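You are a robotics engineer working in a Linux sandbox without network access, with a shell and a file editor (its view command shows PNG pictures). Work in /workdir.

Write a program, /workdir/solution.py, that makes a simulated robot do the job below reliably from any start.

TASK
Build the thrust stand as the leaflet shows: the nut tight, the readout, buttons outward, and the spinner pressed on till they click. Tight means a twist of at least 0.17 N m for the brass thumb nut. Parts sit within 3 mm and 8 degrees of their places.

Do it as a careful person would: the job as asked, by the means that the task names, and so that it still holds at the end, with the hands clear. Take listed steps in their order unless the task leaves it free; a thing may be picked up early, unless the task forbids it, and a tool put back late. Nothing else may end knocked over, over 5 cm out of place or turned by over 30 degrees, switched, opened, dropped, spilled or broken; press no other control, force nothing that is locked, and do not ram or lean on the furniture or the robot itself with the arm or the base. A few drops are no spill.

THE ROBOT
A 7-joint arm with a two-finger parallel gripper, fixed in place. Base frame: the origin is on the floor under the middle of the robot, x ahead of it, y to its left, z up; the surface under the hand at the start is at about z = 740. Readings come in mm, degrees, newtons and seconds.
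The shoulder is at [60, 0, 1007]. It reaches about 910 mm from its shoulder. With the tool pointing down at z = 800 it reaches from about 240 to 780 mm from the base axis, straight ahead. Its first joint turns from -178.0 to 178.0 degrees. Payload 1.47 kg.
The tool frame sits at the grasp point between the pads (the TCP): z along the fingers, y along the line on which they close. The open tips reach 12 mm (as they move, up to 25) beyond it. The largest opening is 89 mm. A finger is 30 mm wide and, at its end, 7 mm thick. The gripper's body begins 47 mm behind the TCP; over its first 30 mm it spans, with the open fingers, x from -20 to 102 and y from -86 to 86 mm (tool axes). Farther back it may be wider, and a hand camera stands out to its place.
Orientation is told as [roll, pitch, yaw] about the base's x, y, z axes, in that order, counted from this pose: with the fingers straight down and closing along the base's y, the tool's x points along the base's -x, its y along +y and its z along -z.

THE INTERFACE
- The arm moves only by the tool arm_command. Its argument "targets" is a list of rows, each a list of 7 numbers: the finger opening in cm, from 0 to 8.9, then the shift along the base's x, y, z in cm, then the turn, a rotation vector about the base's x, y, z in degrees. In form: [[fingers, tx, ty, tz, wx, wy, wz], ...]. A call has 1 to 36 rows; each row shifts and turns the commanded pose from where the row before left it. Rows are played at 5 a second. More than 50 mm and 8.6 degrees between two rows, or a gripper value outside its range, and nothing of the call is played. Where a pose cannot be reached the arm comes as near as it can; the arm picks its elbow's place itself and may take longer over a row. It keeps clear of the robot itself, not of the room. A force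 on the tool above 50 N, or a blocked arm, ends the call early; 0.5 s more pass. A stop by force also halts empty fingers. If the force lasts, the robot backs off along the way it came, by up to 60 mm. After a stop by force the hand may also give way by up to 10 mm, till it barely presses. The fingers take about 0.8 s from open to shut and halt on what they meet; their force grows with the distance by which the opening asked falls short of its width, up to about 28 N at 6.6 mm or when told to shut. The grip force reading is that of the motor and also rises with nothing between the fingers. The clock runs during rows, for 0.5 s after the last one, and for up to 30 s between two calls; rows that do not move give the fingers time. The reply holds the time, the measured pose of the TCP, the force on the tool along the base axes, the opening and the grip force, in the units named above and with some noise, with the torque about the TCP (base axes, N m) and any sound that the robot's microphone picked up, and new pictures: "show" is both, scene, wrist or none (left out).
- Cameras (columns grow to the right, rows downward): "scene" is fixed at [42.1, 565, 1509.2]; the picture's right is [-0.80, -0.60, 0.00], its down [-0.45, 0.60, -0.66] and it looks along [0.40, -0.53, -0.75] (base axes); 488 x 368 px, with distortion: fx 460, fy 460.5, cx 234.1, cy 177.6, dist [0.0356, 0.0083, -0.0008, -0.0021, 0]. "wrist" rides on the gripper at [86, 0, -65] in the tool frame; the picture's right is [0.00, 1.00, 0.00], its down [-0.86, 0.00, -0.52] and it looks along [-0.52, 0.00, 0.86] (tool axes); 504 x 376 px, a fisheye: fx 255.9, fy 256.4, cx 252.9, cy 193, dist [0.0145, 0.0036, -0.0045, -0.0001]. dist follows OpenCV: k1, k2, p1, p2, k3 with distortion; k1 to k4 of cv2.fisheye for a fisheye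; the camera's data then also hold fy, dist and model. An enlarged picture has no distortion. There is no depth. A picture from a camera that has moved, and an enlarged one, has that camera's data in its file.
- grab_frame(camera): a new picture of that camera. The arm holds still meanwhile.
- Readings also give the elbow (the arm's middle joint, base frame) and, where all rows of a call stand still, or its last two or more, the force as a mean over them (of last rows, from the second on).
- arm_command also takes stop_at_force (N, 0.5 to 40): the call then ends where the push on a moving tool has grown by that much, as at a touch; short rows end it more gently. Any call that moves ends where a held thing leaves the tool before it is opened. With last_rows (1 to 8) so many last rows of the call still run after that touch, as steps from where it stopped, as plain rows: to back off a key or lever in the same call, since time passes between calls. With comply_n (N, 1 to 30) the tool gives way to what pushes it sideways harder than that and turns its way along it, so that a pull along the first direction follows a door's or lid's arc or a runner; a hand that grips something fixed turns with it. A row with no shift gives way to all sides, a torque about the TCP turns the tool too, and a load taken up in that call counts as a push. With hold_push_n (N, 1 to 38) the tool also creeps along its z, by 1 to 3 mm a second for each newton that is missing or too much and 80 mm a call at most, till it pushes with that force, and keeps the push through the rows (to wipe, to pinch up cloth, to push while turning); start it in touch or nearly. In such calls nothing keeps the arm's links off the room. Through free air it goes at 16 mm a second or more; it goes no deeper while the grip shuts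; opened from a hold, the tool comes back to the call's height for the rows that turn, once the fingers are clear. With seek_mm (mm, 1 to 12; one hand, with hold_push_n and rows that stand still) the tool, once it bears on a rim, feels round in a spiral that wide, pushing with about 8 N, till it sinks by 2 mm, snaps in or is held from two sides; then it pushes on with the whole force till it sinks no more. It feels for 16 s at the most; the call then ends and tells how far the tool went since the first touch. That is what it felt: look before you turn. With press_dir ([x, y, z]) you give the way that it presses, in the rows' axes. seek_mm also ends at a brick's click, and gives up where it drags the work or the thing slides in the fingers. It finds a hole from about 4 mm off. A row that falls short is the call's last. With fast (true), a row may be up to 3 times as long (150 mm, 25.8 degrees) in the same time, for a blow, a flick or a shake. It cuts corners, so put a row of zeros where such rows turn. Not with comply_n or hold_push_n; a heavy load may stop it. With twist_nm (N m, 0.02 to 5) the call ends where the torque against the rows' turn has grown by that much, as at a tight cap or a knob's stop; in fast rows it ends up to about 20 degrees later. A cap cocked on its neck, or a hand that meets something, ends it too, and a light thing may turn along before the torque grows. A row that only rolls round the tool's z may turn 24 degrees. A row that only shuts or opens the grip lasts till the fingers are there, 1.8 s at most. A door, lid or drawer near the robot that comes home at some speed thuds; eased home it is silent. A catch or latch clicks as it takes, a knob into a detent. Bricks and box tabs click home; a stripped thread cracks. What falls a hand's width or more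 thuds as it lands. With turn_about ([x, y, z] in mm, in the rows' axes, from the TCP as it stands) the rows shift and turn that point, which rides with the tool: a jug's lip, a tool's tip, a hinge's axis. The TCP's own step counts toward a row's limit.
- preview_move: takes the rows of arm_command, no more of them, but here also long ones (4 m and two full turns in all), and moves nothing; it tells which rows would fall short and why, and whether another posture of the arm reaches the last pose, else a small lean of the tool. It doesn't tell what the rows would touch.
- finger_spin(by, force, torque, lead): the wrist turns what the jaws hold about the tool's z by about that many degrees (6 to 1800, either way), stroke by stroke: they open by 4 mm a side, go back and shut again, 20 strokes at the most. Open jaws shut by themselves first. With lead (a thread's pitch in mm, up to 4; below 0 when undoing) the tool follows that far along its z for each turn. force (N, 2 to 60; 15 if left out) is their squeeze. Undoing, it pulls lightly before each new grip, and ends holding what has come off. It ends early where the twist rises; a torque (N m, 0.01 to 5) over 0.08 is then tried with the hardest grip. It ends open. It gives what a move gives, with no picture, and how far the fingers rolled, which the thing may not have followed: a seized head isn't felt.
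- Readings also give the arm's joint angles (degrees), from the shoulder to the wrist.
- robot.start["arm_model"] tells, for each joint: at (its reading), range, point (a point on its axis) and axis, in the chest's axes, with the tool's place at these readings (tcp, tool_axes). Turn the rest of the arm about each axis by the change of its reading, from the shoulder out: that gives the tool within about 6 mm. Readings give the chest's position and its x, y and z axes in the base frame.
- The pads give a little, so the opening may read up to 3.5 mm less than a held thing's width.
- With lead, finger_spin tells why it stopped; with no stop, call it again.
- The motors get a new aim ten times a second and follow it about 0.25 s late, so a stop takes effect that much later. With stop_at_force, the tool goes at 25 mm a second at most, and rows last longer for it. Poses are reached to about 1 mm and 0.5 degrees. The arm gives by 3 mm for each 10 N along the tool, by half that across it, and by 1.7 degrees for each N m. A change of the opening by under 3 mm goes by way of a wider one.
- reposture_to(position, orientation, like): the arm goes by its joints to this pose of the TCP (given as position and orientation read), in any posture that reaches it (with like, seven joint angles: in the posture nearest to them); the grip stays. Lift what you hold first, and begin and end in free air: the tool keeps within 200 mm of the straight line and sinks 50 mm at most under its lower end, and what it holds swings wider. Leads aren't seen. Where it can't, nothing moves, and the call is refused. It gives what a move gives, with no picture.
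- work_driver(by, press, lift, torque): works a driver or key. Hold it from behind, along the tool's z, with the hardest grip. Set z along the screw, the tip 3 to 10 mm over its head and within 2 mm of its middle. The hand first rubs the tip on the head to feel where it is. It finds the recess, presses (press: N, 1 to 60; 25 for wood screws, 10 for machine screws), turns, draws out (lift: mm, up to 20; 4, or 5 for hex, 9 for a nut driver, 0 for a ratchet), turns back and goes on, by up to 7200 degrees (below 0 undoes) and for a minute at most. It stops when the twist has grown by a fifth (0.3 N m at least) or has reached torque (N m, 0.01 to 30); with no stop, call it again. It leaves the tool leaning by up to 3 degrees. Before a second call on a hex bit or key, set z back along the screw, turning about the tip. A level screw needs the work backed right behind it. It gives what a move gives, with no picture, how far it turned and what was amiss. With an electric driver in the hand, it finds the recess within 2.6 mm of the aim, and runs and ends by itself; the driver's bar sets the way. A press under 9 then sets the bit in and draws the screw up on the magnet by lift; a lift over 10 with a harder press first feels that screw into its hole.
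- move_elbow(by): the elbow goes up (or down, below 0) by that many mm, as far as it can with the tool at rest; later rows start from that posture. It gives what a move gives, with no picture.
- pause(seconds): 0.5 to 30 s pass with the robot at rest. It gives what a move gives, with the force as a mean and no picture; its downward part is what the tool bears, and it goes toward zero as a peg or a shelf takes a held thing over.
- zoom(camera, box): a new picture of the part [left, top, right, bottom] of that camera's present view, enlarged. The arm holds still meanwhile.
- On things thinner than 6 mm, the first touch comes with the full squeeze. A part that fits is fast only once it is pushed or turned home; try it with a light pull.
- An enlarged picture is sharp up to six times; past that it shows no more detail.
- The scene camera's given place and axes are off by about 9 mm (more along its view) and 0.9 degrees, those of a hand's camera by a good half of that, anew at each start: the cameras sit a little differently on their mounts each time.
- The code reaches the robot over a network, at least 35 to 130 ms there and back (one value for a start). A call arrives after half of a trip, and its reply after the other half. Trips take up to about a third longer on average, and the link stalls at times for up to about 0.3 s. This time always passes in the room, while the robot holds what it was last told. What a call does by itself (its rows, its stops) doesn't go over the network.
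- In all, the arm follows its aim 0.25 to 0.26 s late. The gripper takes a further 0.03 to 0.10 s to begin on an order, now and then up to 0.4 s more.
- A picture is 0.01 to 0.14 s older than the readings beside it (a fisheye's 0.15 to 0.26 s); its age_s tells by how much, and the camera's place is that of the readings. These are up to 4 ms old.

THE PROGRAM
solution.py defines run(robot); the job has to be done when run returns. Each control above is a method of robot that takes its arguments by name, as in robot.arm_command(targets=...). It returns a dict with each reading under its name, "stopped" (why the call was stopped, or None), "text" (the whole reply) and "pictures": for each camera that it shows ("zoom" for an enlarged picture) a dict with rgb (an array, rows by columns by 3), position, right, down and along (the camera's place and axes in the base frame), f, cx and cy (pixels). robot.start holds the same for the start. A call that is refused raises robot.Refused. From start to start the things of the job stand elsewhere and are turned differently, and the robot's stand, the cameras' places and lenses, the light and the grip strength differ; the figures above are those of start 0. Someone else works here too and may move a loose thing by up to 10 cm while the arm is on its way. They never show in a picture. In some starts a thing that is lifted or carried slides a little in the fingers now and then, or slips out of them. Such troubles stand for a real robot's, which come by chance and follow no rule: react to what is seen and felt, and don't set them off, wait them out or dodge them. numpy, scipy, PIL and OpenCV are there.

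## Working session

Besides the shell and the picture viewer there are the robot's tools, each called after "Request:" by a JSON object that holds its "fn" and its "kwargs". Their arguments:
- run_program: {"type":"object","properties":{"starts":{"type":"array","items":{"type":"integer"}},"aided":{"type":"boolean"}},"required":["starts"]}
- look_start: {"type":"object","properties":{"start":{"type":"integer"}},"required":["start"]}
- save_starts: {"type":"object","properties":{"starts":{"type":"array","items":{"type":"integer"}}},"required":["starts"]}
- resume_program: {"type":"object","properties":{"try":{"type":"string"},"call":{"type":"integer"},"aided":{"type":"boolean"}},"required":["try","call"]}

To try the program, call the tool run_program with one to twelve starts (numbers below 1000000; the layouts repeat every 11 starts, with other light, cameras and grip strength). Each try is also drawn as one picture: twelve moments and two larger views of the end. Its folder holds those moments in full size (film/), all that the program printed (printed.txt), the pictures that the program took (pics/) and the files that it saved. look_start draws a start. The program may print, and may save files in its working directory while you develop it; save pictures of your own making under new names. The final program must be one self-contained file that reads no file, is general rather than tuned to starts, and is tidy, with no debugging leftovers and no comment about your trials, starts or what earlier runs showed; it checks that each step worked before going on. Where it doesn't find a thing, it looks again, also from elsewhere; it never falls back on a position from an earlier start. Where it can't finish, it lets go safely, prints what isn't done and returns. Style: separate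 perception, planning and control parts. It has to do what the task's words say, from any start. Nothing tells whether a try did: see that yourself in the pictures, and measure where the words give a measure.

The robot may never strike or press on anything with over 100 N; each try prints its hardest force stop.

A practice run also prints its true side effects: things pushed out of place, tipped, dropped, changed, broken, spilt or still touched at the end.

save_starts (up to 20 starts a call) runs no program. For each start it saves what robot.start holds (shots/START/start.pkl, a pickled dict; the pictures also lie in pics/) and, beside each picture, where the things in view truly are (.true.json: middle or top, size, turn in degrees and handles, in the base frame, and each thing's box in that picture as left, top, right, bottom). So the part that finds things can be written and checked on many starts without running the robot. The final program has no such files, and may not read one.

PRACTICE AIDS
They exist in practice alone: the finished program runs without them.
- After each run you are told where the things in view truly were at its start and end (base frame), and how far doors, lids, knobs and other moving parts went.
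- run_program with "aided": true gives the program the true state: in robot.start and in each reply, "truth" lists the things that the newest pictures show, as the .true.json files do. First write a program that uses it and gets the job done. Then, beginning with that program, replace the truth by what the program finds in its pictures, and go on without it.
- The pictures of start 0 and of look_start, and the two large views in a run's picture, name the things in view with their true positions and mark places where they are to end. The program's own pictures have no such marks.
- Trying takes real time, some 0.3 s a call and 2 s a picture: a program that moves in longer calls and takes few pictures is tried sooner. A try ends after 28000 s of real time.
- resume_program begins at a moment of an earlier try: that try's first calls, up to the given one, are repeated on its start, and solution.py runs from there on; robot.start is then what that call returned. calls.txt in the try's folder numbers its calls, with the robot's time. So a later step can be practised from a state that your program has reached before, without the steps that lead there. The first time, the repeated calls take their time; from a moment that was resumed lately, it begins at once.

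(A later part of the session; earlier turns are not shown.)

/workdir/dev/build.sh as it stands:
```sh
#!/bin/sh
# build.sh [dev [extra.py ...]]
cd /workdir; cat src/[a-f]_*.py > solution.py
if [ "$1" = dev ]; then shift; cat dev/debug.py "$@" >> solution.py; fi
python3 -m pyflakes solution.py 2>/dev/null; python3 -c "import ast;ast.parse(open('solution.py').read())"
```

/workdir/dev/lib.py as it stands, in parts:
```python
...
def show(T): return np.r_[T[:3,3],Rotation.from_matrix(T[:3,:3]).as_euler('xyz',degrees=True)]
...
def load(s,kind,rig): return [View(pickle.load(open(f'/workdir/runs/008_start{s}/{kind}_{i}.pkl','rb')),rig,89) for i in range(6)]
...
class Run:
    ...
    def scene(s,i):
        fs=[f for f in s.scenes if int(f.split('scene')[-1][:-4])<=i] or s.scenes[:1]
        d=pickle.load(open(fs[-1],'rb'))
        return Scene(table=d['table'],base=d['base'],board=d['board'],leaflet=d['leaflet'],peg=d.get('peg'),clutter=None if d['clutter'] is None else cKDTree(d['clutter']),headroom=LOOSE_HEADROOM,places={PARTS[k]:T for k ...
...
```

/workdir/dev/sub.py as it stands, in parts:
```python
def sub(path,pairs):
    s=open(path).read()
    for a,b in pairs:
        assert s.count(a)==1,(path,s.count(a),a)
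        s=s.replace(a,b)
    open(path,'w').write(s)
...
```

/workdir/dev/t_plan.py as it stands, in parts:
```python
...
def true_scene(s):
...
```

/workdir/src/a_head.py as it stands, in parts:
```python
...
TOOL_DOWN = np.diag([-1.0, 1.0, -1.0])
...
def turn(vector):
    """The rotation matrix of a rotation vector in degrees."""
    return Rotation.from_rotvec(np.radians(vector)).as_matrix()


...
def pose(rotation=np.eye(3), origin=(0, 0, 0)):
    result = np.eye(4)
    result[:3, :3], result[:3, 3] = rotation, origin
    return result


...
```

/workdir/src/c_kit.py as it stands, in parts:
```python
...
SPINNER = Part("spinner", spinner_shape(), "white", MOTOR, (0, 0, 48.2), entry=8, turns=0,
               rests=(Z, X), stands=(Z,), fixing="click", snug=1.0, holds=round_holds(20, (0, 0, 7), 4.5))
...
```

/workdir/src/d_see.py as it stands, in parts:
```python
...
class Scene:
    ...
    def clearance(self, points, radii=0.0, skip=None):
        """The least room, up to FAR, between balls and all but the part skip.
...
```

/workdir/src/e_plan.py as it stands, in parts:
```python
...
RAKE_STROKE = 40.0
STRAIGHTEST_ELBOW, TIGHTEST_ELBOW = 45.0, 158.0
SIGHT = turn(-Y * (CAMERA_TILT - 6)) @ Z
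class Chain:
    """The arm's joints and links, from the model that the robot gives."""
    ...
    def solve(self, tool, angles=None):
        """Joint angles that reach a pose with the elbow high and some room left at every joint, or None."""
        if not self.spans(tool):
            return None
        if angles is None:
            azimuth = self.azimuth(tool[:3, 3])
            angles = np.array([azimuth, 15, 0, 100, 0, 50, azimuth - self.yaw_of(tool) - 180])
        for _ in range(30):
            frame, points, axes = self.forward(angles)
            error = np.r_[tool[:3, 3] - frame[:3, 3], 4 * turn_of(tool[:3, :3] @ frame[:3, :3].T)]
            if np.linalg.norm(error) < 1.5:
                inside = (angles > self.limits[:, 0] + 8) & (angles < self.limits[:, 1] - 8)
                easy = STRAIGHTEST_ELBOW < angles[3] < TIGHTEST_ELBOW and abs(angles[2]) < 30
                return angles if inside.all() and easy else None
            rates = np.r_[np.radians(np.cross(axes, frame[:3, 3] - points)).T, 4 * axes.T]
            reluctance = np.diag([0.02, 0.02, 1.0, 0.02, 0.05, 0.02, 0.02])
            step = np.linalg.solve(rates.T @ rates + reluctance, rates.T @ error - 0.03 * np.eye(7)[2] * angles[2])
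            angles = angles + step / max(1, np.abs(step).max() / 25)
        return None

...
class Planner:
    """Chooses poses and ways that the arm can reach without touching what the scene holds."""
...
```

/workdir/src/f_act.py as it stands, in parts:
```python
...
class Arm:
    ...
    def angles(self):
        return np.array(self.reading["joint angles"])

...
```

```bash
cd /workdir; sed -n 331,640p src/f_act.py; cat dev/debug.py dev/t_plan.py dev/lib.py dev/drops.py dev/sub.py
```

```text
        """Checks from where the hand is that a part has not been moved, and sharpens its pose."""
        scene = self.scene
        view = self.arm.picture(scene.middle(part), part.shape.radius + 24)
        blockers, views = scene.things(part), self.close_views[part][-2:] + [view]
        if quality(part.shape, scene.places[part], [view], blockers, 1.0) < 0.8 * self.CREDIBLE:
            return False
        frame = polish(part, scene.places[part], views, blockers, (1.5, 1, 0.8))[1]
        self.place(part, grounded(part, frame, views, scene), views)
        return True

    def check_load(self, load):
        """Brings the pose of a held part up to date; tells whether it is still near enough to how it was taken."""
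        if not self.arm.is_holding:
            raise Trouble("it has left the fingers")
        shape = load.part.shape
        view = self.arm.picture(apply(self.arm.tool @ load.frame, shape.middle), shape.radius + 14)
        expected = view.tool @ load.frame
        score, found = held_pose(load.part, expected, view)
        is_near = score > 0.9 * self.CREDIBLE
        if not is_near:
            score, found = held_pose(load.part, expected, view, anywhere=True)
        if (is_near or score > 0.5) and np.abs(apply(found, shape.points) - apply(expected, shape.points)).max() > 1:
            load.frame = inverse(view.tool) @ found
        return is_near

    def check_base(self, load):
        """Follows small shifts of the base, where that can be seen past the held part."""
        scene = self.scene
        view = self.arm.picture(apply(scene.base, 20 * Z), 105)
        blockers = scene.things(load.part)[1:] + [(load.part.shape, view.tool @ load.frame)]
        if view.sees(apply(scene.base, BASE.points), blockers).mean() < 0.2:
            return
        base = refine(BASE, scene.base, [view], (2.5, 1.5, 1, 0.8), SLIDING, blockers=blockers)
        if quality(BASE, base, [view], blockers) < 0.8 * self.CREDIBLE:
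            self.is_oriented = False
            raise Trouble("the base is no longer where it was")
        scene.base = base


class Builder:
    """Carries out the steps of the leaflet and checks each."""
    ROUNDS = 18
    PECKS = ((0, 0), (1.4, 0), (-1.4, 0), (0, 1.3), (0, -1.3), (2.8, 0), (-2.8, 0))

    def __init__(self, robot):
        self.arm, self.scene = Arm(robot), Scene()
        self.planner = Planner(self.arm.chain, self.scene)
        self.eyes = Eyes(self.arm, self.scene, self.planner)
        self.load, self.fast, self.failed_grips = None, set(), []

    def build(self):
        """Works on the first open step till none is left, starting from a new look after any trouble."""
        fitted, rounds = self.scene.fitted, Counter()
        while len(fitted) < len(STEPS):
            part = STEPS[len(fitted)]
            rounds[part] += 1
            if rounds[part] > self.ROUNDS:
                raise Trouble(f"the {part.name} would not go on")
            try:
                if not self.eyes.is_oriented:
                    self.eyes.survey()
                self.advance(part)
            except Trouble as trouble:
                print(f"{part.name}: {trouble}")
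                self.free_hand()
                self.review()

    def sits_within(self, part, height, twist=6.0):
        """Whether a part, as last measured, is upright on its seat and at most a height over it."""
        if not self.scene.is_over_seat(part, self.scene.middle(part), 15):
            return False
        return all(np.less(self.scene.misfit(part), (2.5, height, 6.0, twist)))

    def is_home(self, part):
        twist = 3.5 if part is PROPELLER else 6.0
        return self.sits_within(part, 1.6, twist) and (part in self.fast or not part.fixing)

    def advance(self, part):
        """Looks at a part and does the next thing that it needs."""
        self.eyes.locate(part)
        if self.is_home(part):
            self.accept(part)
        elif part is PROPELLER and self.sits_within(part, 1.6, 180):
            self.swing_propeller()
        elif part.fixing == "screw" and self.sits_within(part, part.snug + 2.5):
            self.tighten(part)
        elif part.fixing == "click" and self.sits_within(part, part.entry - 2):
            self.press_home(part)
        elif not self.fast.intersection(STEPS[STEPS.index(part) + 1:]):
            self.fast.discard(part)
            self.bring(part)

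    def accept(self, part):
        """Counts a step as done, unless it has disturbed the part that it bears on."""
        self.scene.fitted.append(part)
        under = BEARS_ON.get(part)
        if under and not (self.eyes.inspect(under) and self.is_home(under)):
            del self.scene.fitted[STEPS.index(under):]

    def review(self):
        """Opens the steps again whose parts are not fast and have been knocked off their seats."""
        fitted = self.scene.fitted
        while self.eyes.is_oriented and fitted and fitted[-1] not in self.fast:
            if self.eyes.inspect(fitted[-1]) and self.is_home(fitted[-1]):
                return
            fitted.pop()

    def bring(self, part):
        """Takes a part and fits it, or gets it to where it can be taken better."""
        scene = self.scene
        for other in STEPS[STEPS.index(part) + 1:]:
            if (other in scene.places and not self.eyes.close_views[other]
                    and np.linalg.norm(scene.middle(other) - scene.middle(part)) < 75 + other.shape.radius):
                self.eyes.inspect(other)
        move = self.planner.next_move(part, self.failed_grips)
        if move is None:
            return self.rake(part)
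        self.failed_grips.append(scene.places[part] @ move.grip)
        self.pick(part, move)
        self.failed_grips.clear()
        return self.fit(move.goal) if move.fits else self.set_down(move.goal)

    def rake(self, part):
        """Pushes a hemmed-in part into the open."""
        stroke = self.planner.rake_for(part)
        if stroke is None:
            raise Trouble("there is no way to take it")
        start, end = stroke
        self.reach_down(start, 0.0)
        self.arm.feel(end, 6, step=3)
        self.eyes.place(part, shifted(self.scene.places[part], unit((end - start)[:3, 3]) * RAKE_STROKE))
        self.arm.travel([shifted(self.arm.aim, Z * STANDOFF - 3 * unit((end - start)[:3, 3]))], 10)

    def reach_down(self, tool, opening):
        """Brings the empty fingers gently down to a pose."""
        self.eyes.go(shifted(tool, Z * 35), opening)
        if self.arm.feel(tool, 4, step=3):
            raise Trouble("the fingers met something on the way to it")

    def pick(self, part, move):
        arm, scene = self.arm, self.scene
        self.eyes.go(scene.places[part] @ move.grip @ pose(origin=-Z * STANDOFF), move.opening)
        if not self.eyes.confirm(part):
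            raise Trouble("it is no longer where it was")
        target = scene.places[part] @ move.grip
        touched = arm.feel(target, 4, step=4)
        if np.linalg.norm((arm.tool - target)[:3, 3]) > 3.5:
            arm.travel([target @ pose(origin=-Z * STANDOFF)], 10)
            raise Trouble("the fingers met something on the way to it")
        if touched:
            arm.travel([arm.tool @ pose(origin=-Z * (1 + tip_reach(move.width) - tip_reach(move.opening)))], 3)
        arm.set_grip(0)
        if abs(arm.opening - move.width + 1) > 2.7:
            arm.set_grip(move.opening)
            arm.travel([target @ pose(origin=-Z * STANDOFF)], 10)
            raise Trouble("the fingers did not close on it")
        slack = inverse(arm.tool) @ target
        slack = pose(turn(turn_of(slack[:3, :3]) * Y), slack[:3, 3] * (1, 0, 1))
        self.load = Load(part, slack @ inverse(move.grip), move.width)
        arm.travel([shifted(arm.aim, Z * LIFT)], 9)
        if part is PROPELLER and scene.peg is None:
            scene.peg = scene.places[part]

    def holding(self, frame):
        """The tool's pose that gives the held part a pose."""
        return frame @ inverse(self.load.frame)

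    def gap(self, frame):
        """How far the held part is over a pose."""
        if not self.arm.is_holding:
            raise Trouble("it has left the fingers")
        return (self.arm.tool @ self.load.frame - frame)[2, 3]

    def let_go(self, frame):
        """Opens the fingers, draws them back, and notes where the part has been left."""
        arm, load = self.arm, self.load
        arm.set_grip(min(load.width + 10, MAX_OPENING))
        self.load = None
        self.eyes.place(load.part, frame, self.eyes.close_views[load.part])
        arm.travel([arm.aim @ pose(origin=-Z * STANDOFF)], 10)

    def set_down(self, goal):
        arm, load = self.arm, self.load
        self.eyes.go(self.holding(shifted(goal, Z * 30)), load=load)
        self.eyes.check_load(load)
        if self.planner.can_leave(load.part, goal, inverse(load.frame), load.width, 0.0):
            arm.travel([self.holding(shifted(goal, Z * 16))], 10)
        arm.feel(shifted(arm.aim, -Z * (self.gap(goal) + 2 * load.part.shape.radius)), 2.5)
        self.let_go(goal)

    def fit(self, seat):
        """Puts the held part onto its pins, peg or stud, trying a little aside where it lands on a rim."""
        arm, load, part = self.arm, self.load, self.load.part
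        self.eyes.go(self.holding(shifted(seat, Z * (part.entry + 20))), load=load)
        self.eyes.check_base(load)
        seat, across = self.scene.nearest_seat(part, seat), arm.tool[:3, 1]
        for ahead, aside in self.PECKS:
            aim = shifted(seat, ahead * np.cross(across, Z) + aside * across)
            rest = shifted(aim, Z * part.snug)
            is_near = self.eyes.check_load(load)
            if not is_near or not self.planner.can_leave(part, rest, inverse(load.frame), load.width, 1.0):
                raise Trouble("it has slid too far in the fingers")
            arm.travel([self.holding(shifted(aim, Z * (part.entry + 5)))], 8)
            if self.slide_on(rest):
                return self.click_and_leave(seat) if part is READOUT else self.let_go(seat)
            arm.travel([shifted(arm.aim, Z * (part.entry + 8 - self.gap(seat)))], 5)
        raise Trouble("it does not slide on")

    def slide_on(self, rest):
        """Lowers the held part toward rest, giving way to what guides it; tells whether it got there."""
        part = self.load.part
        if not self.arm.feel(self.holding(shifted(rest, -Z * 7)), 4):
            raise Trouble("nothing is there to bear it")
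        if self.gap(rest) > 1.5:
            self.arm.push(SLIDING_FORCE, 6 + int(self.gap(rest) / 3))
        return self.gap(rest) < min(4.0, (part.entry - part.snug) / 2)

    def click_and_leave(self, seat):
        """Presses the held part home; it counts as fast if the last thing heard is its click."""
        part, heard = self.load.part, len(self.arm.sounds)
        self.arm.push(CLICK_FORCE, 10)
        self.let_go(seat)
        if any(word in sound for sound in self.arm.sounds[heard:][-1:] for word in ("snap", "click")):
            self.fast.add(part)

    def press_home(self, part):
        """Presses on the middle of a part with the shut fingertips, clear of its buttons."""
        arm = self.arm
        top = apply(self.scene.places[part], (0, 4 * (part is READOUT), part.shape.high[2]))
        tool = pose(turn(Z * heading(self.scene.base[:3, 0])) @ TOOL_DOWN, top + Z * tip_reach(0))
        self.reach_down(shifted(tool, Z * 5), 0.0)
        if arm.feel(shifted(tool, -Z * 4), 4):
            arm.push(CLICK_FORCE + 6, 10)
            self.fast.add(part)
        arm.travel([shifted(arm.aim, Z * STANDOFF)], 10)

    def tighten(self, part):
        """Screws the nut down from where it sits on the stud till the twist is reached."""
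        arm, hold = self.arm, part.holds[0]
        seat, above = self.scene.seats(part)[0], self.scene.misfit(part)[1]
        origin = seat[:3, 3] + Z * (above + hold.spot[2] - hold.depth + tip_reach(hold.width))
        self.reach_down(pose(turn(Z * (arm.chain.azimuth(origin) - 100)) @ TOOL_DOWN, origin), hold.width + 12)
        if any(arm.spin(1440, NUT_PITCH, NUT_TORQUE) for _ in range(3)):
            self.fast.add(part)
        arm.set_grip(hold.width + 14)
        arm.travel([shifted(arm.aim, Z * STANDOFF)], 10)

    def swing_propeller(self):
        """Turns the propeller on its shaft into line, with the fingers loosely astride one blade."""
        arm, tools = self.arm, self.planner.swing_for(self.arm.tool)
        if tools is None:
            raise Trouble("there is no way to turn it")
        self.reach_down(tools[0], BLADE_WIDTH + 10)
        if any(arm.feel(tool, 4) for tool in tools[1:]):
            raise Trouble("it does not turn")
        arm.set_grip(BLADE_WIDTH)
        arm.set_grip(BLADE_WIDTH + 10)
        self.eyes.place(PROPELLER, self.scene.nearest_seat(PROPELLER, tools[-1]), self.eyes.close_views[PROPELLER])
        arm.travel([shifted(arm.aim, Z * STANDOFF)], 10)

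    def free_hand(self):
        """Puts down what the hand holds, or notes where that must have fallen, and stands clear."""
        arm, scene, load = self.arm, self.scene, self.load
        if load and arm.is_holding:
            with suppress(Trouble):
                self.put_aside()
        if self.load:
            if arm.is_holding:
                with suppress(Trouble):
                    arm.feel(shifted(arm.aim, -Z * 250), 2.5, step=3)
            arm.set_grip(min(load.width + 10, MAX_OPENING))
            self.load, point = None, apply(arm.tool @ load.frame, load.part.shape.middle)
            self.eyes.lose(load.part, point)
            if scene.is_over_seat(load.part, point, 12):
                self.eyes.place(load.part, scene.nearest_seat(load.part, arm.tool @ load.frame))
        self.eyes.stand_clear()

    def put_aside(self):
        """Sets the held part down on a free spot: standing if that can be done, else as it hangs."""
        arm, load, part = self.arm, self.load, self.load.part
        if arm.opening < load.width - 4:
            hang = apply(arm.tool @ load.frame, part.shape.points)[:, 2].max() - apply(arm.tool, Z * 18)[2]
            load.frame, load.width = inverse(arm.tool) @ shifted(arm.tool @ load.frame, -Z * hang), arm.opening
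        spots = self.planner.free_spots(part, arm.tool[:3, 3])
        hanging = (arm.tool @ load.frame)[2, :3]
        for up in sorted(part.stands, key=lambda up: -up @ hanging) + [hanging]:
            goal = self.planner.stand_for(part, up, inverse(load.frame), load.width, spots, 0.0)
            if goal is not None:
                return self.set_down(goal)
        return None


def run(robot):
    builder = Builder(robot)
    try:
        builder.build()
    except (Trouble, LookupError, robot.Refused) as trouble:
        print(f"Stopped: {trouble}.")
    with suppress(Trouble, robot.Refused):
        builder.free_hand()
    missing = [part.name for part in STEPS if part not in builder.scene.fitted]
    print("Not done: " + ", ".join(missing) if missing else "The thrust stand is built.")


# ---- dev only ----
import time as _time, pickle as _pickle, builtins as _bi, traceback as _tb
np.set_printoptions(precision=2,suppress=True,linewidth=200)
_T0=_time.time(); _S={'arm':None,'n':0,'depth':0}
def _show(T): return np.round(np.r_[T[:3,3],Rotation.from_matrix(T[:3,:3]).as_euler('xyz',degrees=True)],1)
def _log(*a):
    arm=_S['arm']
    with open('log.txt','a') as f: _bi.print(f"[{_time.time()-_T0:4.0f} {arm.reading['t'] if arm else 0:5.0f} #{_S['n']}]",*a,file=f)
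def _wrap(owner,name,after=None,before=None):
    f=getattr(owner,name) if not isinstance(owner,dict) else owner[name]
    def g(*a,**k):
        if before: before(*a,**k)
        r=f(*a,**k)
        if after: after(r,*a,**k)
        return r
    if isinstance(owner,dict): owner[name]=g
    else: setattr(owner,name,g)
_G=globals()
def _init(r,self,robot): _S['arm']=self
_wrap(Arm,'__init__',_init)
def _note(r,self,reply):
    _S['n']+=1
    if reply.get('heard') or (r and 'changed by as much' not in r): _log('   note',(r or '')[:90],reply.get('heard'),reply['joint angles'],reply['gripper_width'],reply['position'])
    if 'short' in reply['text']: _log('   SHORT',reply['text'][:300].replace('\n',' '))
_wrap(Arm,'_note',_note)
_S['views']=[]
def _vinit(r,self,picture,rig,opening):
    _S['n']+=1; self.id=_S['n']; _S['views'].append((self.id,{k:picture[k] for k in ('position','right','down','along','f','cx','cy')},opening))
    cv2.imwrite(f'v{self.id:03d}.png',picture['rgb'][:,:,::-1]); _pickle.dump(_S['views'],open('views.pkl','wb'))
_wrap(View,'__init__',_vinit)
def _ids(vs): return [v.id for v in vs]
def _dump(sc,rig):
    _pickle.dump(dict(corr=rig.correction,table=sc.table,base=sc.base,board=sc.board,leaflet=sc.leaflet,peg=sc.peg,places={p.name:T for p,T in sc.places.items()},fitted=[p.name for p in sc.fitted],clutter=None if sc.clutter is None else sc.clutter.data),open(f"scene{_S['n']:03d}.pkl",'wb'))
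_wrap(_G,'calibrate',lambda r,rig,base,views:_log('calib',_show(r),_show(rig.correction),np.array([quality(BASE,r,[v]) for v in views]),_ids(views)))
_wrap(_G,'sight_part',lambda r,part,floor,*a:_log(' sight',part.name,round(r[0],2),None if r[1] is None else _show(r[1]),_ids(floor.views)[0]))
_wrap(_G,'find_flat',lambda r,*a:_log(' flat',round(r[0],2),_show(r[1])))
def _insp0(self,part): _S['i0']=_S['n']; _S['T0']=self.scene.places[part]
def _insp(r,self,part,*a):
    sc=self.scene
    if not r: _log('inspect',part.name,'FAILED',_show(_S['T0']),_S.get('q'),[v[0] for v in _S['views'] if v[0]>_S['i0']]); return _dump(sc,self.arm.rig)
    T=sc.places[part]; vs=self.close_views[part]
    _log('inspect',part.name,_show(T),np.array([quality(part.shape,T,[v],sc.things(part)) for v in vs]),_ids(vs),np.array(sc.misfit(part)) if sc.is_over_seat(part,sc.middle(part),15) else ''); _dump(sc,self.arm.rig)
_wrap(Eyes,'inspect',_insp,_insp0)
def _conf(r,self,part):
    sc=self.scene; T=sc.places[part]; _log(' confirm',r,_show(T),np.array([quality(part.shape,T,[v],sc.things(part)) for v in self.close_views[part]]) if r else _S.get('q'))
_wrap(Eyes,'confirm',_conf)
def _held(r,part,expected,view,anywhere=False):
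    d=inverse(view.tool); a=apply(d@r[1],part.shape.middle)-apply(d@expected,part.shape.middle)
    _log(' held','ANY' if anywhere else '',view.id,round(r[0],2),round(quality(part.shape,expected,[view]),2),'shift',a,'turn',turn_of((d@r[1]@inverse(d@expected))[:3,:3]))
    _pickle.dump((part.name,expected),open(f'held{view.id:03d}.pkl','wb'))
_wrap(_G,'held_pose',_held)
def _move(m,self,part,failed):
    if m is None: return _log('move NONE')
    a,b=self.scene.places[part]@m.grip,m.goal@m.grip
    _log('move',part.name,'FIT' if m.fits else f'DOWN {_show(m.goal)}',m.width,m.opening,'tilt',round(angle_between(a[:3,2],-Z)),round(angle_between(b[:3,2],-Z)),'at',np.round(m.grip[:3,3]))
_wrap(Planner,'next_move',_move)
def _state(tag):
    def f(r,self,*a,**k):
        arm=_S['arm']; b=_S.get('b'); extra=''
        if b and b.load and _S.get('rest') is not None: extra=f"off {(arm.tool@b.load.frame-_S['rest'])[:3,3]}"
        _log('  ',tag,r if tag!='push' else a,f"err {(arm.tool-arm.aim)[:3,3]}" if not r and tag=='feel' else '','F',arm.reading['wrist_force'],'w',arm.opening,extra)
    return f
for _n in ('feel','push','spin'): _wrap(Arm,_n,_state(_n))
_wrap(Arm,'set_grip',lambda r,self,o:o==0 and _log('   shut',self.opening,self.reading['grasp_force'],self.reading['wrist_force'],self.angles.round()))
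def _binit(r,self,robot): _S['b']=self
_wrap(Builder,'__init__',_binit)
def _slide(self,rest,*a): _S['rest']=rest; _log('   start off',(self.arm.tool@self.load.frame-rest)[:3,3],self.arm.angles.round())
_wrap(Builder,'slide_on',None,_slide)
for _n in ('let_go','set_down'): _wrap(Builder,_n,None,lambda *a:_S.update(rest=None))
for _n in ('press_home','swing_propeller','rake','put_aside','accept'): _wrap(Builder,_n,None,lambda *a,n=_n:_log(n.upper(),*[p.name for p in a[1:]]))
_wrap(Eyes,'overlook',None,lambda self,p,*a:_log('overlook',len(p)))
_wrap(Arm,'reposture',lambda r,self,g:_log('REPOSTURE',self.angles),lambda self,g:_log('twisted',self.angles))
def _cb(self,load): _S['base0']=self.scene.base
_wrap(Eyes,'check_base',lambda r,self,load:_log(' base',_show(self.scene.base),(self.scene.base-_S['base0'])[:2,3],_S['q']),_cb)
_wrap(_G,'quality',lambda r,*a,**k:_S.update(q=round(r,2)))
def _trouble(self,*a): Exception.__init__(self,*a); _log('TROUBLE',*a,_tb.extract_stack()[-3].name,_tb.extract_stack()[-4].name)
Trouble.__init__=_trouble
exec(open('/workdir/dev/lib.py').read())
exec(open('/workdir/src/e_plan.py').read())
cal=pickle.load(open('/workdir/dev/cals.pkl','rb'))
def true_scene(s):
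    th=truth(s); corr,base,board,leaf=cal[s]; scene=Scene(base=base,board=board,leaflet=leaf,headroom=LOOSE_HEADROOM)
    for part in STEPS:
        t=th[KEY[part.name]]; up=Z
        if t['tilt']>60: up=X if part is POST else Y
        T=resting(part.shape,up,t['yaw'],(*t['centre'][:2],t['foot_top_z'][0]+(4 if 5<t['tilt']<60 else 0)))
        if up is not Z:
            T=min((resting(part.shape,up,y,(*t['centre'][:2],t['foot_top_z'][0])) for y in range(0,360,5)),key=lambda T:-T[:3,2]@(np.array([-1,-.3,0]) if part is POST else X))
        scene.places[part]=T
    return scene
def describe(pl,part,m):
    T=pl.scene.places[part]; a,b=T@m.grip,m.goal@m.grip
    return f"{part.name:11s} {'FIT ' if m.fits else 'down'} w{m.width:.0f}/{m.opening:.0f} r{np.linalg.norm(a[:2,3]-[60,0]):.0f} tilt {angle_between(a[:3,2],-Z):.0f}->{angle_between(b[:3,2],-Z):.0f} up {m.goal[2,:3].round(0)} q {pl.chain.solve(a).round(0)} -> {pl.chain.solve(b).round(0)}"
if __name__=='__main__':
  for s in [int(a) for a in sys.argv[1:]] or range(11):
    st=pickle.load(open(f'/workdir/shots/{s}/start.pkl','rb')); chain=Chain(st); scene=true_scene(s); pl=Planner(chain,scene)
    print('start',s)
    for part in STEPS:
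        for k in range(4):
            t0=time.time(); m=pl.next_move(part,[])
            if m is None: print('  NONE',part.name,round(time.time()-t0,1)); scene.places[part]=scene.seats(part)[0]; break
            t1=time.time(); T=scene.places[part]
            r=pl.route(shifted(T@m.grip,Z*LIFT),shifted(m.goal@m.grip,Z*(part.entry+20)),m.width,Load(part,inverse(m.grip),m.width),0.0)
            if not m.fits or k or t1-t0>3 or r is None or m.opening<m.width+13: print('  ',describe(pl,part,m),round(t1-t0,1),None if r is None else len(r),round(time.time()-t1,1))
            scene.places[part]=m.goal
            if m.fits: break
        scene.fitted.append(part)
import sys,pickle,glob,json,time
for f in sorted(glob.glob('/workdir/src/[a-d]*.py')): exec(open(f).read())
np.set_printoptions(precision=2,suppress=True,linewidth=150)
def show(T): return np.r_[T[:3,3],Rotation.from_matrix(T[:3,:3]).as_euler('xyz',degrees=True)]
def truth(s):
    th={}
    for c in ['scene','wrist']:
        for t in json.load(open(f'/workdir/shots/{s}/pics/000_{c}.true.json'))['things']: th[t['name'].split()[-1]]=t
    return th
def load(s,kind,rig): return [View(pickle.load(open(f'/workdir/runs/008_start{s}/{kind}_{i}.pkl','rb')),rig,89) for i in range(6)]
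KEY={'readout':'module','load cell':'cell','thumb nut':'nut','motor post':'post','motor':'motor','propeller':'propeller','spinner':'cap'}
def overlay(view,items,size=None):
    im=view.rgb.astype(np.uint8).copy(); im=cv2.resize(im,None,fx=2,fy=2,interpolation=cv2.INTER_CUBIC)
    for shape,frame in items:
        pts,_=shape.outline(apply(inverse(frame),view.eye)); pts=apply(frame,pts); pts=pts[view.sees(pts)] if len(pts) else pts
        for u in view.project(pts)[0]: cv2.circle(im,(int(round(2*u[0]+.5)),int(round(2*u[1]+.5))),2,(255,0,255),-1)
    return cv2.resize(im,(size,size),interpolation=cv2.INTER_AREA) if size else im
def sheet(ims,cols,name='/tmp/m.png'):
    ims=list(ims); ims+=[np.zeros_like(ims[0])]*(-len(ims)%cols)
    cv2.imwrite(name,np.vstack([np.hstack(ims[i:i+cols]) for i in range(0,len(ims),cols)])[:,:,::-1])
PARTS={p.name:p for p in STEPS}
class Run:
    def __init__(s,name):
        s.dir=f'/workdir/runs/{name}'; s.meta={i:(m,o) for i,m,o in pickle.load(open(s.dir+'/views.pkl','rb'))}
        s.scenes=sorted(glob.glob(s.dir+'/scene*.pkl'),key=lambda f:int(f.split('scene')[-1][:-4])); s.rig=Rig()
        if s.scenes: s.rig.correction=pickle.load(open(s.scenes[0],'rb'))['corr']
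    def view(s,i):
        m,o=s.meta[i]; v=View(dict(m,rgb=cv2.imread(f'{s.dir}/v{i:03d}.png')[:,:,::-1]),s.rig,o); v.id=i; v.opening=o; return v
    def scene(s,i):
        fs=[f for f in s.scenes if int(f.split('scene')[-1][:-4])<=i] or s.scenes[:1]
        d=pickle.load(open(fs[-1],'rb'))
        return Scene(table=d['table'],base=d['base'],board=d['board'],leaflet=d['leaflet'],peg=d.get('peg'),clutter=None if d['clutter'] is None else cKDTree(d['clutter']),headroom=LOOSE_HEADROOM,places={PARTS[k]:T for k,T in d['places'].items()},fitted=[PARTS[k] for k in d['fitted']])
    def held(s,i):
        n,T=pickle.load(open(f'{s.dir}/held{i:03d}.pkl','rb')); return PARTS[n],T
def crop(v,sh,T,size=500,m=1.25):
    c=v.project(apply(T,sh.middle))[0]; R=sh.radius*v.scale(apply(T,sh.middle))*m; k=size/(2*R)
    M=np.array([[k,0,size/2-k*c[0]],[0,k,size/2-k*c[1]]]); im=cv2.warpAffine(v.rgb.astype(np.uint8),M,(size,size),flags=cv2.INTER_CUBIC)
    im=(255*(im/255.)**0.7).astype(np.uint8)
    pts,_=sh.outline(apply(inverse(T),v.eye)); pts=apply(T,pts)
    for u in v.project(pts)[0]: cv2.circle(im,tuple(np.round(16*(M@np.r_[u,1])).astype(int)),22,(255,0,255),-1,cv2.LINE_AA,4)
    return im

# ---- dev only: lets go of parts on purpose, to exercise the recovery ----
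_D={'rng':None,'count':{}}
_travel=Arm.travel
def _dropping(self,corners,step=45.0,opening=None):
    b=_S['b']
    if _D['rng'] is None: _D['rng']=np.random.default_rng(int(self.robot.start['pictures']['wrist']['rgb'].sum()))
    rng=_D['rng']
    if b.load and len(corners)>=3 and _D['count'].get(b.load.part,0)<1 and rng.random()<DROP_CHANCE.get(b.load.part.name,0):
        _D['count'][b.load.part]=1
        legs=[self._eased(s,g,step,j) for s,g,j in zip([self.aim]+corners,corners,[self.angles[6]]*2+[0.0]*len(corners))]
        rows=sum(legs,[]); k=int(min(len(rows)-1,len(legs[0])+rng.integers(2,12))); k=min(k,32); out=[]
        for i,t in enumerate(rows[:k+3]):
            g=0 if i<k else min(8.9,(b.load.width+14)/10)
            out.append(np.round(np.r_[g,(t[:3,3]-self.aim[:3,3])/10,turn_of(t[:3,:3]@self.aim[:3,:3].T)],5).tolist()); self.aim=t
        self._note(self.robot.arm_command(targets=out)); self.set_grip(0)
        raise Trouble('TEST DROP')
    return _travel(self,corners,step,opening)
Arm.travel=_dropping
DROP_CHANCE={'readout':.5,'load cell':.5,'thumb nut':.7,'motor post':.7,'motor':.7,'propeller':.5,'spinner':.8}
def sub(path,pairs):
    s=open(path).read()
    for a,b in pairs:
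        assert s.count(a)==1,(path,s.count(a),a)
        s=s.replace(a,b)
    open(path,'w').write(s)
def between(path,a,b,new):
    s=open(path).read(); assert s.count(a)==1,(s.count(a),a); i=s.index(a); j=s.index(b,i+1) if b else len(s)
    open(path,'w').write(s[:i]+new+s[j:])
```

```bash
cd /workdir; grep -n "ELBOW" dev/src_015/*.py; python3 - <<'E'
import pickle
st=pickle.load(open('shots/0/start.pkl','rb'))
print(st['arm_model'])
E
sed -i 's/STRAIGHTEST_ELBOW, TIGHTEST_ELBOW = 45.0, 158.0/STRAIGHTEST_ELBOW, TIGHTEST_ELBOW = 45.0, 172.0/' src/e_plan.py; OMP_NUM_THREADS=1 timeout 550 python3 dev/t_plan.py
```

```text
dev/src_015/e_plan.py:7:STRAIGHTEST_ELBOW = 45.0
dev/src_015/e_plan.py:21:        stretched = np.where(np.arange(7) == 3, STRAIGHTEST_ELBOW, self.at)
dev/src_015/e_plan.py:63:                return angles if inside.all() and angles[3] > STRAIGHTEST_ELBOW and abs(angles[2]) < 30 else None
{'at': [28.44, 0.68, 3.07, 97.24, -0.04, 82.07, -148.5], 'range': [[-175.0, 175.0], [-116.0, 118.0], [-175.0, 175.0], [-3.0, 181.0], [-175.0, 175.0], [-95.0, 178.0], [-175.0, 175.0]], 'point': [[60.0, 0.0, 0.0], [60.0, 0.0, 0.0], [63.1, 1.7, 293.0], [107.8, 29.1, 292.4], [406.2, 211.9, 321.9], [406.2, 211.9, 321.9], [471.0, 251.6, 224.9]], 'axis': [[0.0, 0.0, 1.0], [-0.4762, 0.8794, 0.0], [0.0105, 0.0057, 0.9999], [-0.5225, 0.8526, 0.0006], [0.8445, 0.5176, -0.1378], [-0.5226, 0.8526, -0.0001], [0.0001, 0.0, -1.0]], 'slides': [False, False, False, False, False, False, False], 'tcp': [471.0, 251.6, 75.1], 'tool_axes': [[-1.0, -0.0001, -0.0001], [-0.0001, 1.0, 0.0], [0.0001, 0.0, -1.0]]}
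start 0
start 1
   thumb nut   down w24/42 r724 tilt 7->7 up [-0.  0.  1.] q [25. 61. -0. 58. -4. 54. 27.] -> [ 45.  26.  -0. 119.  -0.  27.   0.] 0.5 3 0.3
   thumb nut   FIT  w24/42 r544 tilt 0->0 up [-0. -0.  1.] q [ 45.  29.  -0. 111.  -0.  40.  -0.] -> [ 24.  23.  -0. 111.  -0.  46.  -4.] 0.7 3 0.1
   motor post  down w22/40 r717 tilt 8->8 up [-0.  0.  1.] q [ 36.  55.   0.  63.   1.  55. -10.] -> [ 44.  24.  -0. 115.  -0.  33.  -0.] 0.8 3 0.1
   motor post  FIT  w22/40 r558 tilt 0->0 up [-0. -0.  1.] q [ 44.  28.  -0. 107.  -0.  45.  -0.] -> [ 18.  16.  -0. 116.  -0.  48.  20.] 0.3 4 0.3
start 2
   motor post  down w22/40 r369 tilt 0->0 up [1. 0. 0.] q [ 27.   5.   0. 150.  -0.  24.  12.] -> [ 46.  36.  -0. 100.  -0.  44.   0.] 0.9 3 0.2
   motor post  down w22/40 r576 tilt 60->30 up [-0.  0.  1.] q [ 46.  46.  -0. 134.   0. -60.   0.] -> [ 43.  25.   2. 120.  59.  16.  94.] 0.4 4 0.4
   motor post  FIT  w22/40 r595 tilt 0->0 up [0. 0. 1.] q [46. 34. -0. 97. -0. 49. 60.] -> [ 22.  24.  -0. 104.  -0.  52.  18.] 0.3 4 0.3
start 3
   motor post  down w22/40 r723 tilt 8->8 up [-0.  0.  1.] q [ 27.  58.   0.  56.   5.  59. -38.] -> [ 45.  31.   0. 105.  -0.  37.   0.] 0.2 3 0.1
   motor post  FIT  w22/40 r599 tilt 0->0 up [0. 0. 1.] q [45. 35.  0. 95. -0. 50.  0.] -> [ 22.  23.   0. 106.  -0.  51.  21.] 0.3 4 0.3
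start 4
start 5
start 6
   readout     down w60/78 r834 tilt 38->38 up [-0.  0.  1.] q [ 27.  72.  -1.  51. -10.  20.  16.] -> [  0.  35.   0. 123.   0. -16.  -0.] 0.5 3 0.2
   readout     FIT  w60/78 r622 tilt 0->0 up [-0. -0.  1.] q [ 0. 42. -0. 89.  0. 49. -0.] -> [24. 36. -0. 97. -0. 47. 20.] 0.7 3 0.1
   thumb nut   down w24/42 r821 tilt 37->37 up [-0.  0.  1.] q [ 31.  67.   1.  59.  16.  17. -23.] -> [ 42.  37.   0. 118.   0. -13.  -0.] 0.4 3 0.1
   thumb nut   FIT  w24/42 r647 tilt 0->0 up [-0.  0.  1.] q [42. 47. -0. 80. -0. 53. -0.] -> [ 23.  45.  -0.  75.  -0.  60. -10.] 0.4 3 0.1
start 7
   load cell   down w86/89 r805 tilt 30->30 up [0. 1. 0.] q [ 29.  71.  -1.  49. -23.  35.  45.] -> [ 37.  38.  -0. 113.  -0.  -1.   0.] 1.6 3 0.2
   load cell   down w20/38 r642 tilt 53->38 up [1. 0. 0.] q [ 52.  60.  -1.  67. -51.  78. 128.] -> [ -0.  14.   1. 140. 108.  19.  45.] 2.2 3 1.2
   load cell   down w22/40 r487 tilt 38->53 up [-0.  0.  1.] q [-10.  38.   0.  98.  27.  74.  32.] -> [ 37.  46.   0. 118.  -0. -36.  -0.] 1.9 3 0.9
   load cell   FIT  w22/40 r671 tilt 0->0 up [0. 0. 1.] q [37. 52. -0. 70. -0. 57.  0.] -> [ 21.  34.  -0.  97.  -0.  49. -68.] 1.4 4 0.3
   spinner     down w20/33 r727 tilt 8->8 up [-0.  0.  1.] q [   4.   63.   -0.   54.   -5.   57. -140.] -> [ -2.  26.   0. 118.   8.  30. 143.] 0.5 3 0.3
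   spinner     FIT  w20/38 r540 tilt 0->0 up [0. 0. 1.] q [ -2.  29.  -0. 112.  -0.  39.   0.] -> [16. 22. -0. 94. -0. 64. 16.] 0.3 4 0.4
start 8
start 9
start 10
   spinner     down w20/38 r250 tilt 7->7 up [-0.  0.  1.] q [ -5. -11.   0. 167.  -3.  31. -11.] -> [-19.  22.   0. 126.   8.  26. 142.] 2.7 3 0.6
   spinner     FIT  w20/38 r513 tilt 0->0 up [-0.  0.  1.] q [ -17.   25.   -0.  119.   -0.   36. -150.] -> [  9. -10.   0. 134.  -0.  56. -21.] 0.3 3 0.8
```

```bash
cd /workdir; ls runs | tail -12; for s in 1 2 3 4; do echo == $s; grep -n "SHORT\|note" runs/015_start$s/printed.txt | cut -c1-330 | head -14; done
```

```text
008_start8
008_start9
009_start0
010_start0
011_start0
012_start0
013_start0
014_start0
015_start1
015_start2
015_start3
015_start4
== 1
21:[ 258   147 #52]    note stopped in row 6: it sank and bears again, or is held from two sides; the commanded pose i snap [14.5, 18.5, 10.5, 124.4, -5.4, 38.7, -58.3] 38.0
54:[ 751   451 #128]    note the twist at the wrist rose to the torque asked for None [36.3, 23.7, -13.5, 111.1, 8.4, 45.8, 79.0] 34.6
== 2
34:[ 384   232 #110]    note stopped in row 6: it sank and bears again, or is held from two sides; the commanded pose i snap [14.2, 25.0, 14.8, 114.8, -8.6, 42.0, -58.7] 38.0
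60:[ 824   492 #168]    note the twist at the wrist rose to the torque asked for None [34.1, 30.3, -7.5, 100.0, 5.7, 49.6, 61.6] 36.6
67:[ 874   529 #184]    note stopped in row 1: the force on the tool passed its limit at 50 N (the readings are from af None [31.9, 3.4, -9.2, 160.4, -23.8, 1.6, -153.1] 22.2
== 3
21:[ 255   142 #52]    note stopped in row 6: it sank and bears again, or is held from two sides; the commanded pose i snap [59.8, 28.0, -33.4, 115.7, 22.2, 42.4, 102.0] 37.9
30:[ 321   184 #72]    note stopped in row 9: the held thing left the tool; the commanded pose is now the measured one None [38.7, 33.0, -3.7, 90.1, 1.8, 56.8, -57.4] 0.1
40:[ 431   267 #95]    note stopped in row 9: the held thing left the tool; the commanded pose is now the measured one None [51.2, 41.2, -13.5, 83.2, 10.7, 56.7, 122.0] 0.1
66:[ 875   511 #149]    note the twist at the wrist rose to the torque asked for None [34.1, 30.3, -8.0, 100.1, 6.3, 49.9, 67.0] 35.3
74:[ 936   558 #168]    note stopped in row 24: the held thing left the tool; the commanded pose is now the measured on None [38.1, 36.3, -1.8, 87.4, 0.9, 52.1, 19.9] 0.0
166:[1879   996 #342]    note  snap [38.6, 2.7, -15.0, 131.5, -24.1, 22.8, 42.8] 18.7
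== 4
22:[ 245   155 #56]    note stopped in row 6: it sank and bears again, or is held from two sides; the commanded pose i snap [59.8, 19.7, -23.6, 125.0, 13.0, 37.5, 118.2] 38.3
36:[ 354   219 #84]    note stopped in row 6: it sank and bears again, or is held from two sides; the commanded pose i None [34.8, 17.3, -7.1, 122.1, 9.4, 38.1, -66.9] 21.8
56:[ 739   448 #127]    note the twist at the wrist rose to the torque asked for None [46.4, 23.4, -13.8, 111.7, 9.1, 45.6, 90.7] 35.5
100:[1039   652 #225]    note  snap [11.8, 8.7, 17.0, 113.9, -3.3, 56.4, 2.1] 20.4
102:[1045   655 #227]    note  pop [11.9, 8.8, 17.0, 113.5, -3.1, 58.4, 2.1] 29.4
106:[1069   675 #237]    note  snap [6.9, 7.4, 21.9, 111.5, -3.4, 59.9, -58.1] 0.0
```

```bash
cd /workdir; cat > /tmp/t.py <<'E'
src=open('/workdir/dev/t_plan.py').read().split("if __name__")[0]
exec(src)
s=10
st=pickle.load(open(f'/workdir/shots/{s}/start.pkl','rb')); chain=Chain(st); scene=true_scene(s); pl=Planner(chain,scene)
T=scene.places[SPINNER]; print(show(T), chain.shoulder)
TIGHTEST_ELBOW=180
for yaw in range(0,360,30):
    tool=pose(turn(Z*yaw)@TOOL_DOWN,T[:3,3]+Z*25)
    print(yaw,chain.solve(tool),pl.clearance([tool],38,SPINNER))
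E
OMP_NUM_THREADS=1 python3 /tmp/t.py
```

```text
[ 306.  -26.  740.    0.    0. -141.] [  60.1    0.  1006.9]
0 None -inf
30 None -inf
60 None -inf
90 None -inf
120 None -inf
150 None -inf
180 None -inf
210 None -inf
240 None -inf
270 None -inf
300 None -inf
330 None -inf
```

```bash
cd /workdir; sed -n 60,75p runs/015_start2/printed.txt | cut -c1-300; cat > /tmp/t.py <<'E'
src=open('/workdir/dev/t_plan.py').read().split("if __name__")[0]
exec(src)
s=10
st=pickle.load(open(f'/workdir/shots/{s}/start.pkl','rb')); chain=Chain(st); scene=true_scene(s); pl=Planner(chain,scene)
T=scene.places[SPINNER]; print(show(T), chain.shoulder)
TIGHTEST_ELBOW=200
chain.limits[3,1]=220
for dx in (0,-30,-66):
 for dz in (25,60):
    tool=pose(turn(Z*180)@TOOL_DOWN,T[:3,3]+Z*dz+X*dx)
    print(tool[:3,3],chain.solve(tool),pl.clearance([tool],38,SPINNER))
E
OMP_NUM_THREADS=1 python3 /tmp/t.py
```

```text
[ 824   492 #168]    note the twist at the wrist rose to the torque asked for None [34.1, 30.3, -7.5, 100.0, 5.7, 49.6, 61.6] 36.6
[ 824   492 #168]    spin True  err [0. 0. 0.] F [-1.0, -0.3, -0.4] T [-0.01, 0.0, 0.01] w 36.6 
[ 840   504 #175] inspect thumb nut True [576.  271.9 796.1  -0.    0.   -0.4] [0.69 0.66] [173, 175] [0.12 0.08 0.  ]
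[ 853   513 #179] inspect motor post True [432.5 181.8 750.6 -38.9 -90.   58.5] [0.79 0.67] [177, 179] 
[ 858   513 #179] move motor post FIT 22 40.0 tilt 15 75 at [17.  0. 43.]
[ 868   523 #182]  confirm True [ 432.5  181.8  750.7 -116.8  -90.   136.4] [0.79 0.67 0.72]
[ 873   528 #183]    feel True  err [0. 0. 0.] F [0.5, 0.1, 1.6] T [-0.02, 0.0, -0.01] w 40.2 
[ 874   529 #184]    note stopped in row 1: the force on the tool passed its limit at 50 N (the readings are from af None [31.9, 3.4, -9.2, 160.4, -23.8, 1.6, -153.1] 22.2
[ 874   529 #184]    shut 22.2 0.0 [0.0, 0.6, 0.4]
[ 878   531 #185] TROUBLE there is no clear way
motor post: there is no clear way
[ 881   531 #186]  held 186 0.65 0.47 shift [ 0.3  -0.01  0.58] turn [-0.29 -0.29 -0.06]
[ 898   542 #188]  held 188 0.64 0.43 shift [ 0.16 -0.01  0.87] turn [-0.14 -0.12 -0.17]
[ 904   546 #190]    feel True  err [0. 0. 0.] F [0.5, -0.5, 0.7] T [0.01, -0.01, 0.01] w 22.0 
[ 916   558 #195] REPOSTURE [ 48.  -15.1   1.3 110.8   0.3  84.   -0.5]
[ 927   566 #199] inspect motor post True [ 476.5  427.   748.1    0.     0.  -164.3] [0.72 0.71] [197, 199] 
[ 306.  -26.  740.    0.    0. -141.] [  60.1    0.  1006.9]
[306. -26. 765.] [ -6.04 -14.74   0.   173.8   -0.01  20.94  -6.03] 4.456730868040154
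[306. -26. 800.] [ -6.03 -25.36   0.   172.89  -0.01  32.47  -6.03] 30.0
[276. -26. 765.] [ -6.87 -22.78   0.   179.66  -0.01  23.13  -6.86] 4.456730868040154
[276. -26. 800.] [ -6.87 -34.13   0.   178.45  -0.01  35.69  -6.87] 30.0
[240. -26. 765.] [ -8.22 -34.7    0.   186.67  -0.01  28.03  -8.22] 4.456730868040154
[240. -26. 800.] [ -8.22 -49.85   0.   185.23  -0.01  44.62  -8.22] 30.0
```

```bash
cd /workdir; python3 - <<'E'
exec(open('dev/sub.py').read())
sub('src/e_plan.py',[("STRAIGHTEST_ELBOW, TIGHTEST_ELBOW = 45.0, 172.0","STRAIGHTEST_ELBOW = 45.0"),
("easy = STRAIGHTEST_ELBOW < angles[3] < TIGHTEST_ELBOW and abs(angles[2]) < 30","easy = angles[3] > STRAIGHTEST_ELBOW and abs(angles[2]) < 30")])
E
sh dev/build.sh dev
```

```text
(no output)
```

Request:
{"fn": "run_program", "kwargs": {"starts": [1,2,6,7]}}

```text
start 1: the program ran to its end; ended at 1275 s after 666 calls; force stops 0; side effects: none; picture: runs/016_start1/film.png
truly, at the start (base frame, mm): thrust stand base middle [530.0, 181.0, 778.0], turned -92.0 degrees; load cell middle [412.0, 133.0, 763.0], turned -135.0 degrees; motor post middle [640.0, 424.0, 783.0], turned 135.0 degrees; test motor middle [688.0, -63.0, 776.0], turned 119.0 degrees; green test propeller middle [612.0, -2.0, 757.0], turned -77.0 degrees; brass thumb nut middle [722.0, 300.0, 747.0], turned 30.0 degrees; spinner cap middle [564.0, -115.0, 752.0], turned -14.0 degrees; readout module middle [433.0, 430.0, 758.0], turned -77.0 degrees; grey work board middle [560.0, 180.0, 749.0], turned -92.0 degrees
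truly, at the end (base frame, mm): thrust stand base middle [530.0, 181.0, 778.0], turned -92.0 degrees; load cell middle [552.0, 188.0, 791.0], turned -92.0 degrees; motor post middle [551.0, 156.0, 831.0], turned 178.0 degrees; test motor middle [551.0, 156.0, 884.0], turned 88.0 degrees; green test propeller middle [551.0, 156.0, 899.0], turned -91.0 degrees; brass thumb nut middle [553.0, 220.0, 803.0], turned -38.0 degrees; spinner cap middle [551.0, 157.0, 918.0], turned 74.0 degrees; readout module middle [496.0, 203.0, 776.0], turned -92.0 degrees; grey work board middle [560.0, 180.0, 749.0], turned -92.0 degrees
readout: it has slipped in the fingers
readout: stopped in row 2: the held thing left the tool; the commanded pose is now the measured one
motor: it has slipped in the fingers
The thrust stand is built.

start 2: the program ran to its end; ended at 864 s after 440 calls; force stops 0; side effects: none; picture: runs/016_start2/film.png
truly, at the start (base frame, mm): thrust stand base middle [556.0, 230.0, 778.0], turned -87.0 degrees; load cell middle [567.0, 465.0, 763.0], turned 85.0 degrees; motor post middle [399.0, 169.0, 751.0], turned -163.0 degrees; test motor middle [493.0, 6.0, 776.0], turned -159.0 degrees; green test propeller middle [656.0, 56.0, 757.0], turned -72.0 degrees; brass thumb nut middle [558.0, 375.0, 755.0], turned -153.0 degrees; spinner cap middle [622.0, -72.0, 752.0], turned 172.0 degrees; readout module middle [493.0, 438.0, 758.0], turned -27.0 degrees; folded orange t-shirt middle [553.0, -215.0, 771.0], turned -89.0 degrees; grey work board middle [586.0, 232.0, 749.0], turned -87.0 degrees
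truly, at the end (base frame, mm): thrust stand base middle [556.0, 230.0, 778.0], turned -87.0 degrees; load cell middle [577.0, 240.0, 791.0], turned -86.0 degrees; motor post middle [579.0, 208.0, 831.0], turned -87.0 degrees; test motor middle [579.0, 208.0, 884.0], turned -86.0 degrees; green test propeller middle [579.0, 208.0, 899.0], turned -87.0 degrees; brass thumb nut middle [575.0, 271.0, 803.0], turned 153.0 degrees; spinner cap middle [579.0, 208.0, 917.0], turned -100.0 degrees; readout module middle [520.0, 248.0, 776.0], turned -87.0 degrees; grey work board middle [586.0, 232.0, 749.0], turned -87.0 degrees; thrust stand leaflet middle [892.0, 254.0, 873.0], turned -93.0 degrees
solution.py:2148: UserWarning: Gimbal lock detected. Setting third angle to zero since it is not possible to uniquely determine all angles.
  if after: after(r,*a,**k)
The thrust stand is built.

start 6: the program ran to its end; ended at 1186 s after 610 calls; force stops 0; side effects: none; picture: runs/016_start6/film.png
truly, at the start (base frame, mm): thrust stand base middle [642.0, 218.0, 778.0], turned -87.0 degrees; load cell middle [530.0, 383.0, 763.0], turned -156.0 degrees; motor post middle [676.0, 342.0, 783.0], turned 55.0 degrees; test motor middle [610.0, 20.0, 776.0], turned -117.0 degrees; green test propeller middle [740.0, 42.0, 757.0], turned -72.0 degrees; brass thumb nut middle [757.0, 441.0, 755.0], turned 71.0 degrees; spinner cap middle [541.0, 311.0, 760.0], turned -90.0 degrees; readout module middle [809.0, 372.0, 757.0], turned -70.0 degrees; grey work board middle [672.0, 219.0, 749.0], turned -87.0 degrees; folded orange t-shirt middle [653.0, -215.0, 771.0], turned -89.0 degrees; folded orange t-shirt middle [662.0, -222.0, 750.0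], turned -91.0 degrees
truly, at the end (base frame, mm): thrust stand base middle [642.0, 218.0, 778.0], turned -87.0 degrees; load cell middle [664.0, 227.0, 791.0], turned -88.0 degrees; motor post middle [665.0, 195.0, 831.0], turned 2.0 degrees; test motor middle [665.0, 195.0, 884.0], turned -178.0 degrees; green test propeller middle [666.0, 195.0, 899.0], turned -89.0 degrees; brass thumb nut middle [662.0, 259.0, 803.0], turned -16.0 degrees; spinner cap middle [665.0, 195.0, 917.0], turned 119.0 degrees; readout module middle [607.0, 236.0, 776.0], turned -87.0 degrees; folded orange t-shirt middle [653.0, -215.0, 771.0], turned -89.0 degrees; folded orange t-shirt middle [662.0, -222.0, 750.0], turned -91.0 degrees; orange club t-shirt middle [979.0, -190.0, 775.0]
load cell: it is no longer where it was
Stopped: the propeller is not to be found.
Not done: propeller, spinner

start 7: the program ran to its end; ended at 1388 s after 643 calls; force stops 0; side effects: none; picture: runs/016_start7/film.png
truly, at the start (base frame, mm): thrust stand base middle [590.0, 185.0, 778.0], turned -90.0 degrees; load cell middle [788.0, 352.0, 751.0], turned 91.0 degrees; motor post middle [460.0, 398.0, 775.0], turned 154.0 degrees; test motor middle [623.0, -14.0, 776.0], turned 167.0 degrees; green test propeller middle [680.0, 5.0, 757.0], turned -75.0 degrees; brass thumb nut middle [483.0, 323.0, 755.0], turned 82.0 degrees; spinner cap middle [783.0, 41.0, 752.0], turned -153.0 degrees; readout module middle [491.0, 464.0, 755.0], turned 157.0 degrees; grey work board middle [620.0, 185.0, 749.0], turned -90.0 degrees
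truly, at the end (base frame, mm): thrust stand base middle [590.0, 185.0, 778.0], turned -90.0 degrees; load cell middle [612.0, 193.0, 791.0], turned -89.0 degrees; motor post middle [612.0, 161.0, 831.0], turned 91.0 degrees; test motor middle [612.0, 161.0, 884.0], turned -89.0 degrees; green test propeller middle [613.0, 162.0, 899.0], turned -90.0 degrees; brass thumb nut middle [612.0, 225.0, 803.0], turned 145.0 degrees; spinner cap middle [612.0, 161.0, 918.0], turned 88.0 degrees; readout module middle [556.0, 205.0, 776.0], turned -90.0 degrees; grey work board middle [620.0, 185.0, 749.0], turned -90.0 degrees; thrust stand leaflet middle [926.0, 170.0, 873.0], turned -88.0 degrees
solution.py:2148: UserWarning: Gimbal lock detected. Setting third angle to zero since it is not possible to uniquely determine all angles.
  if after: after(r,*a,**k)
The thrust stand is built.
```

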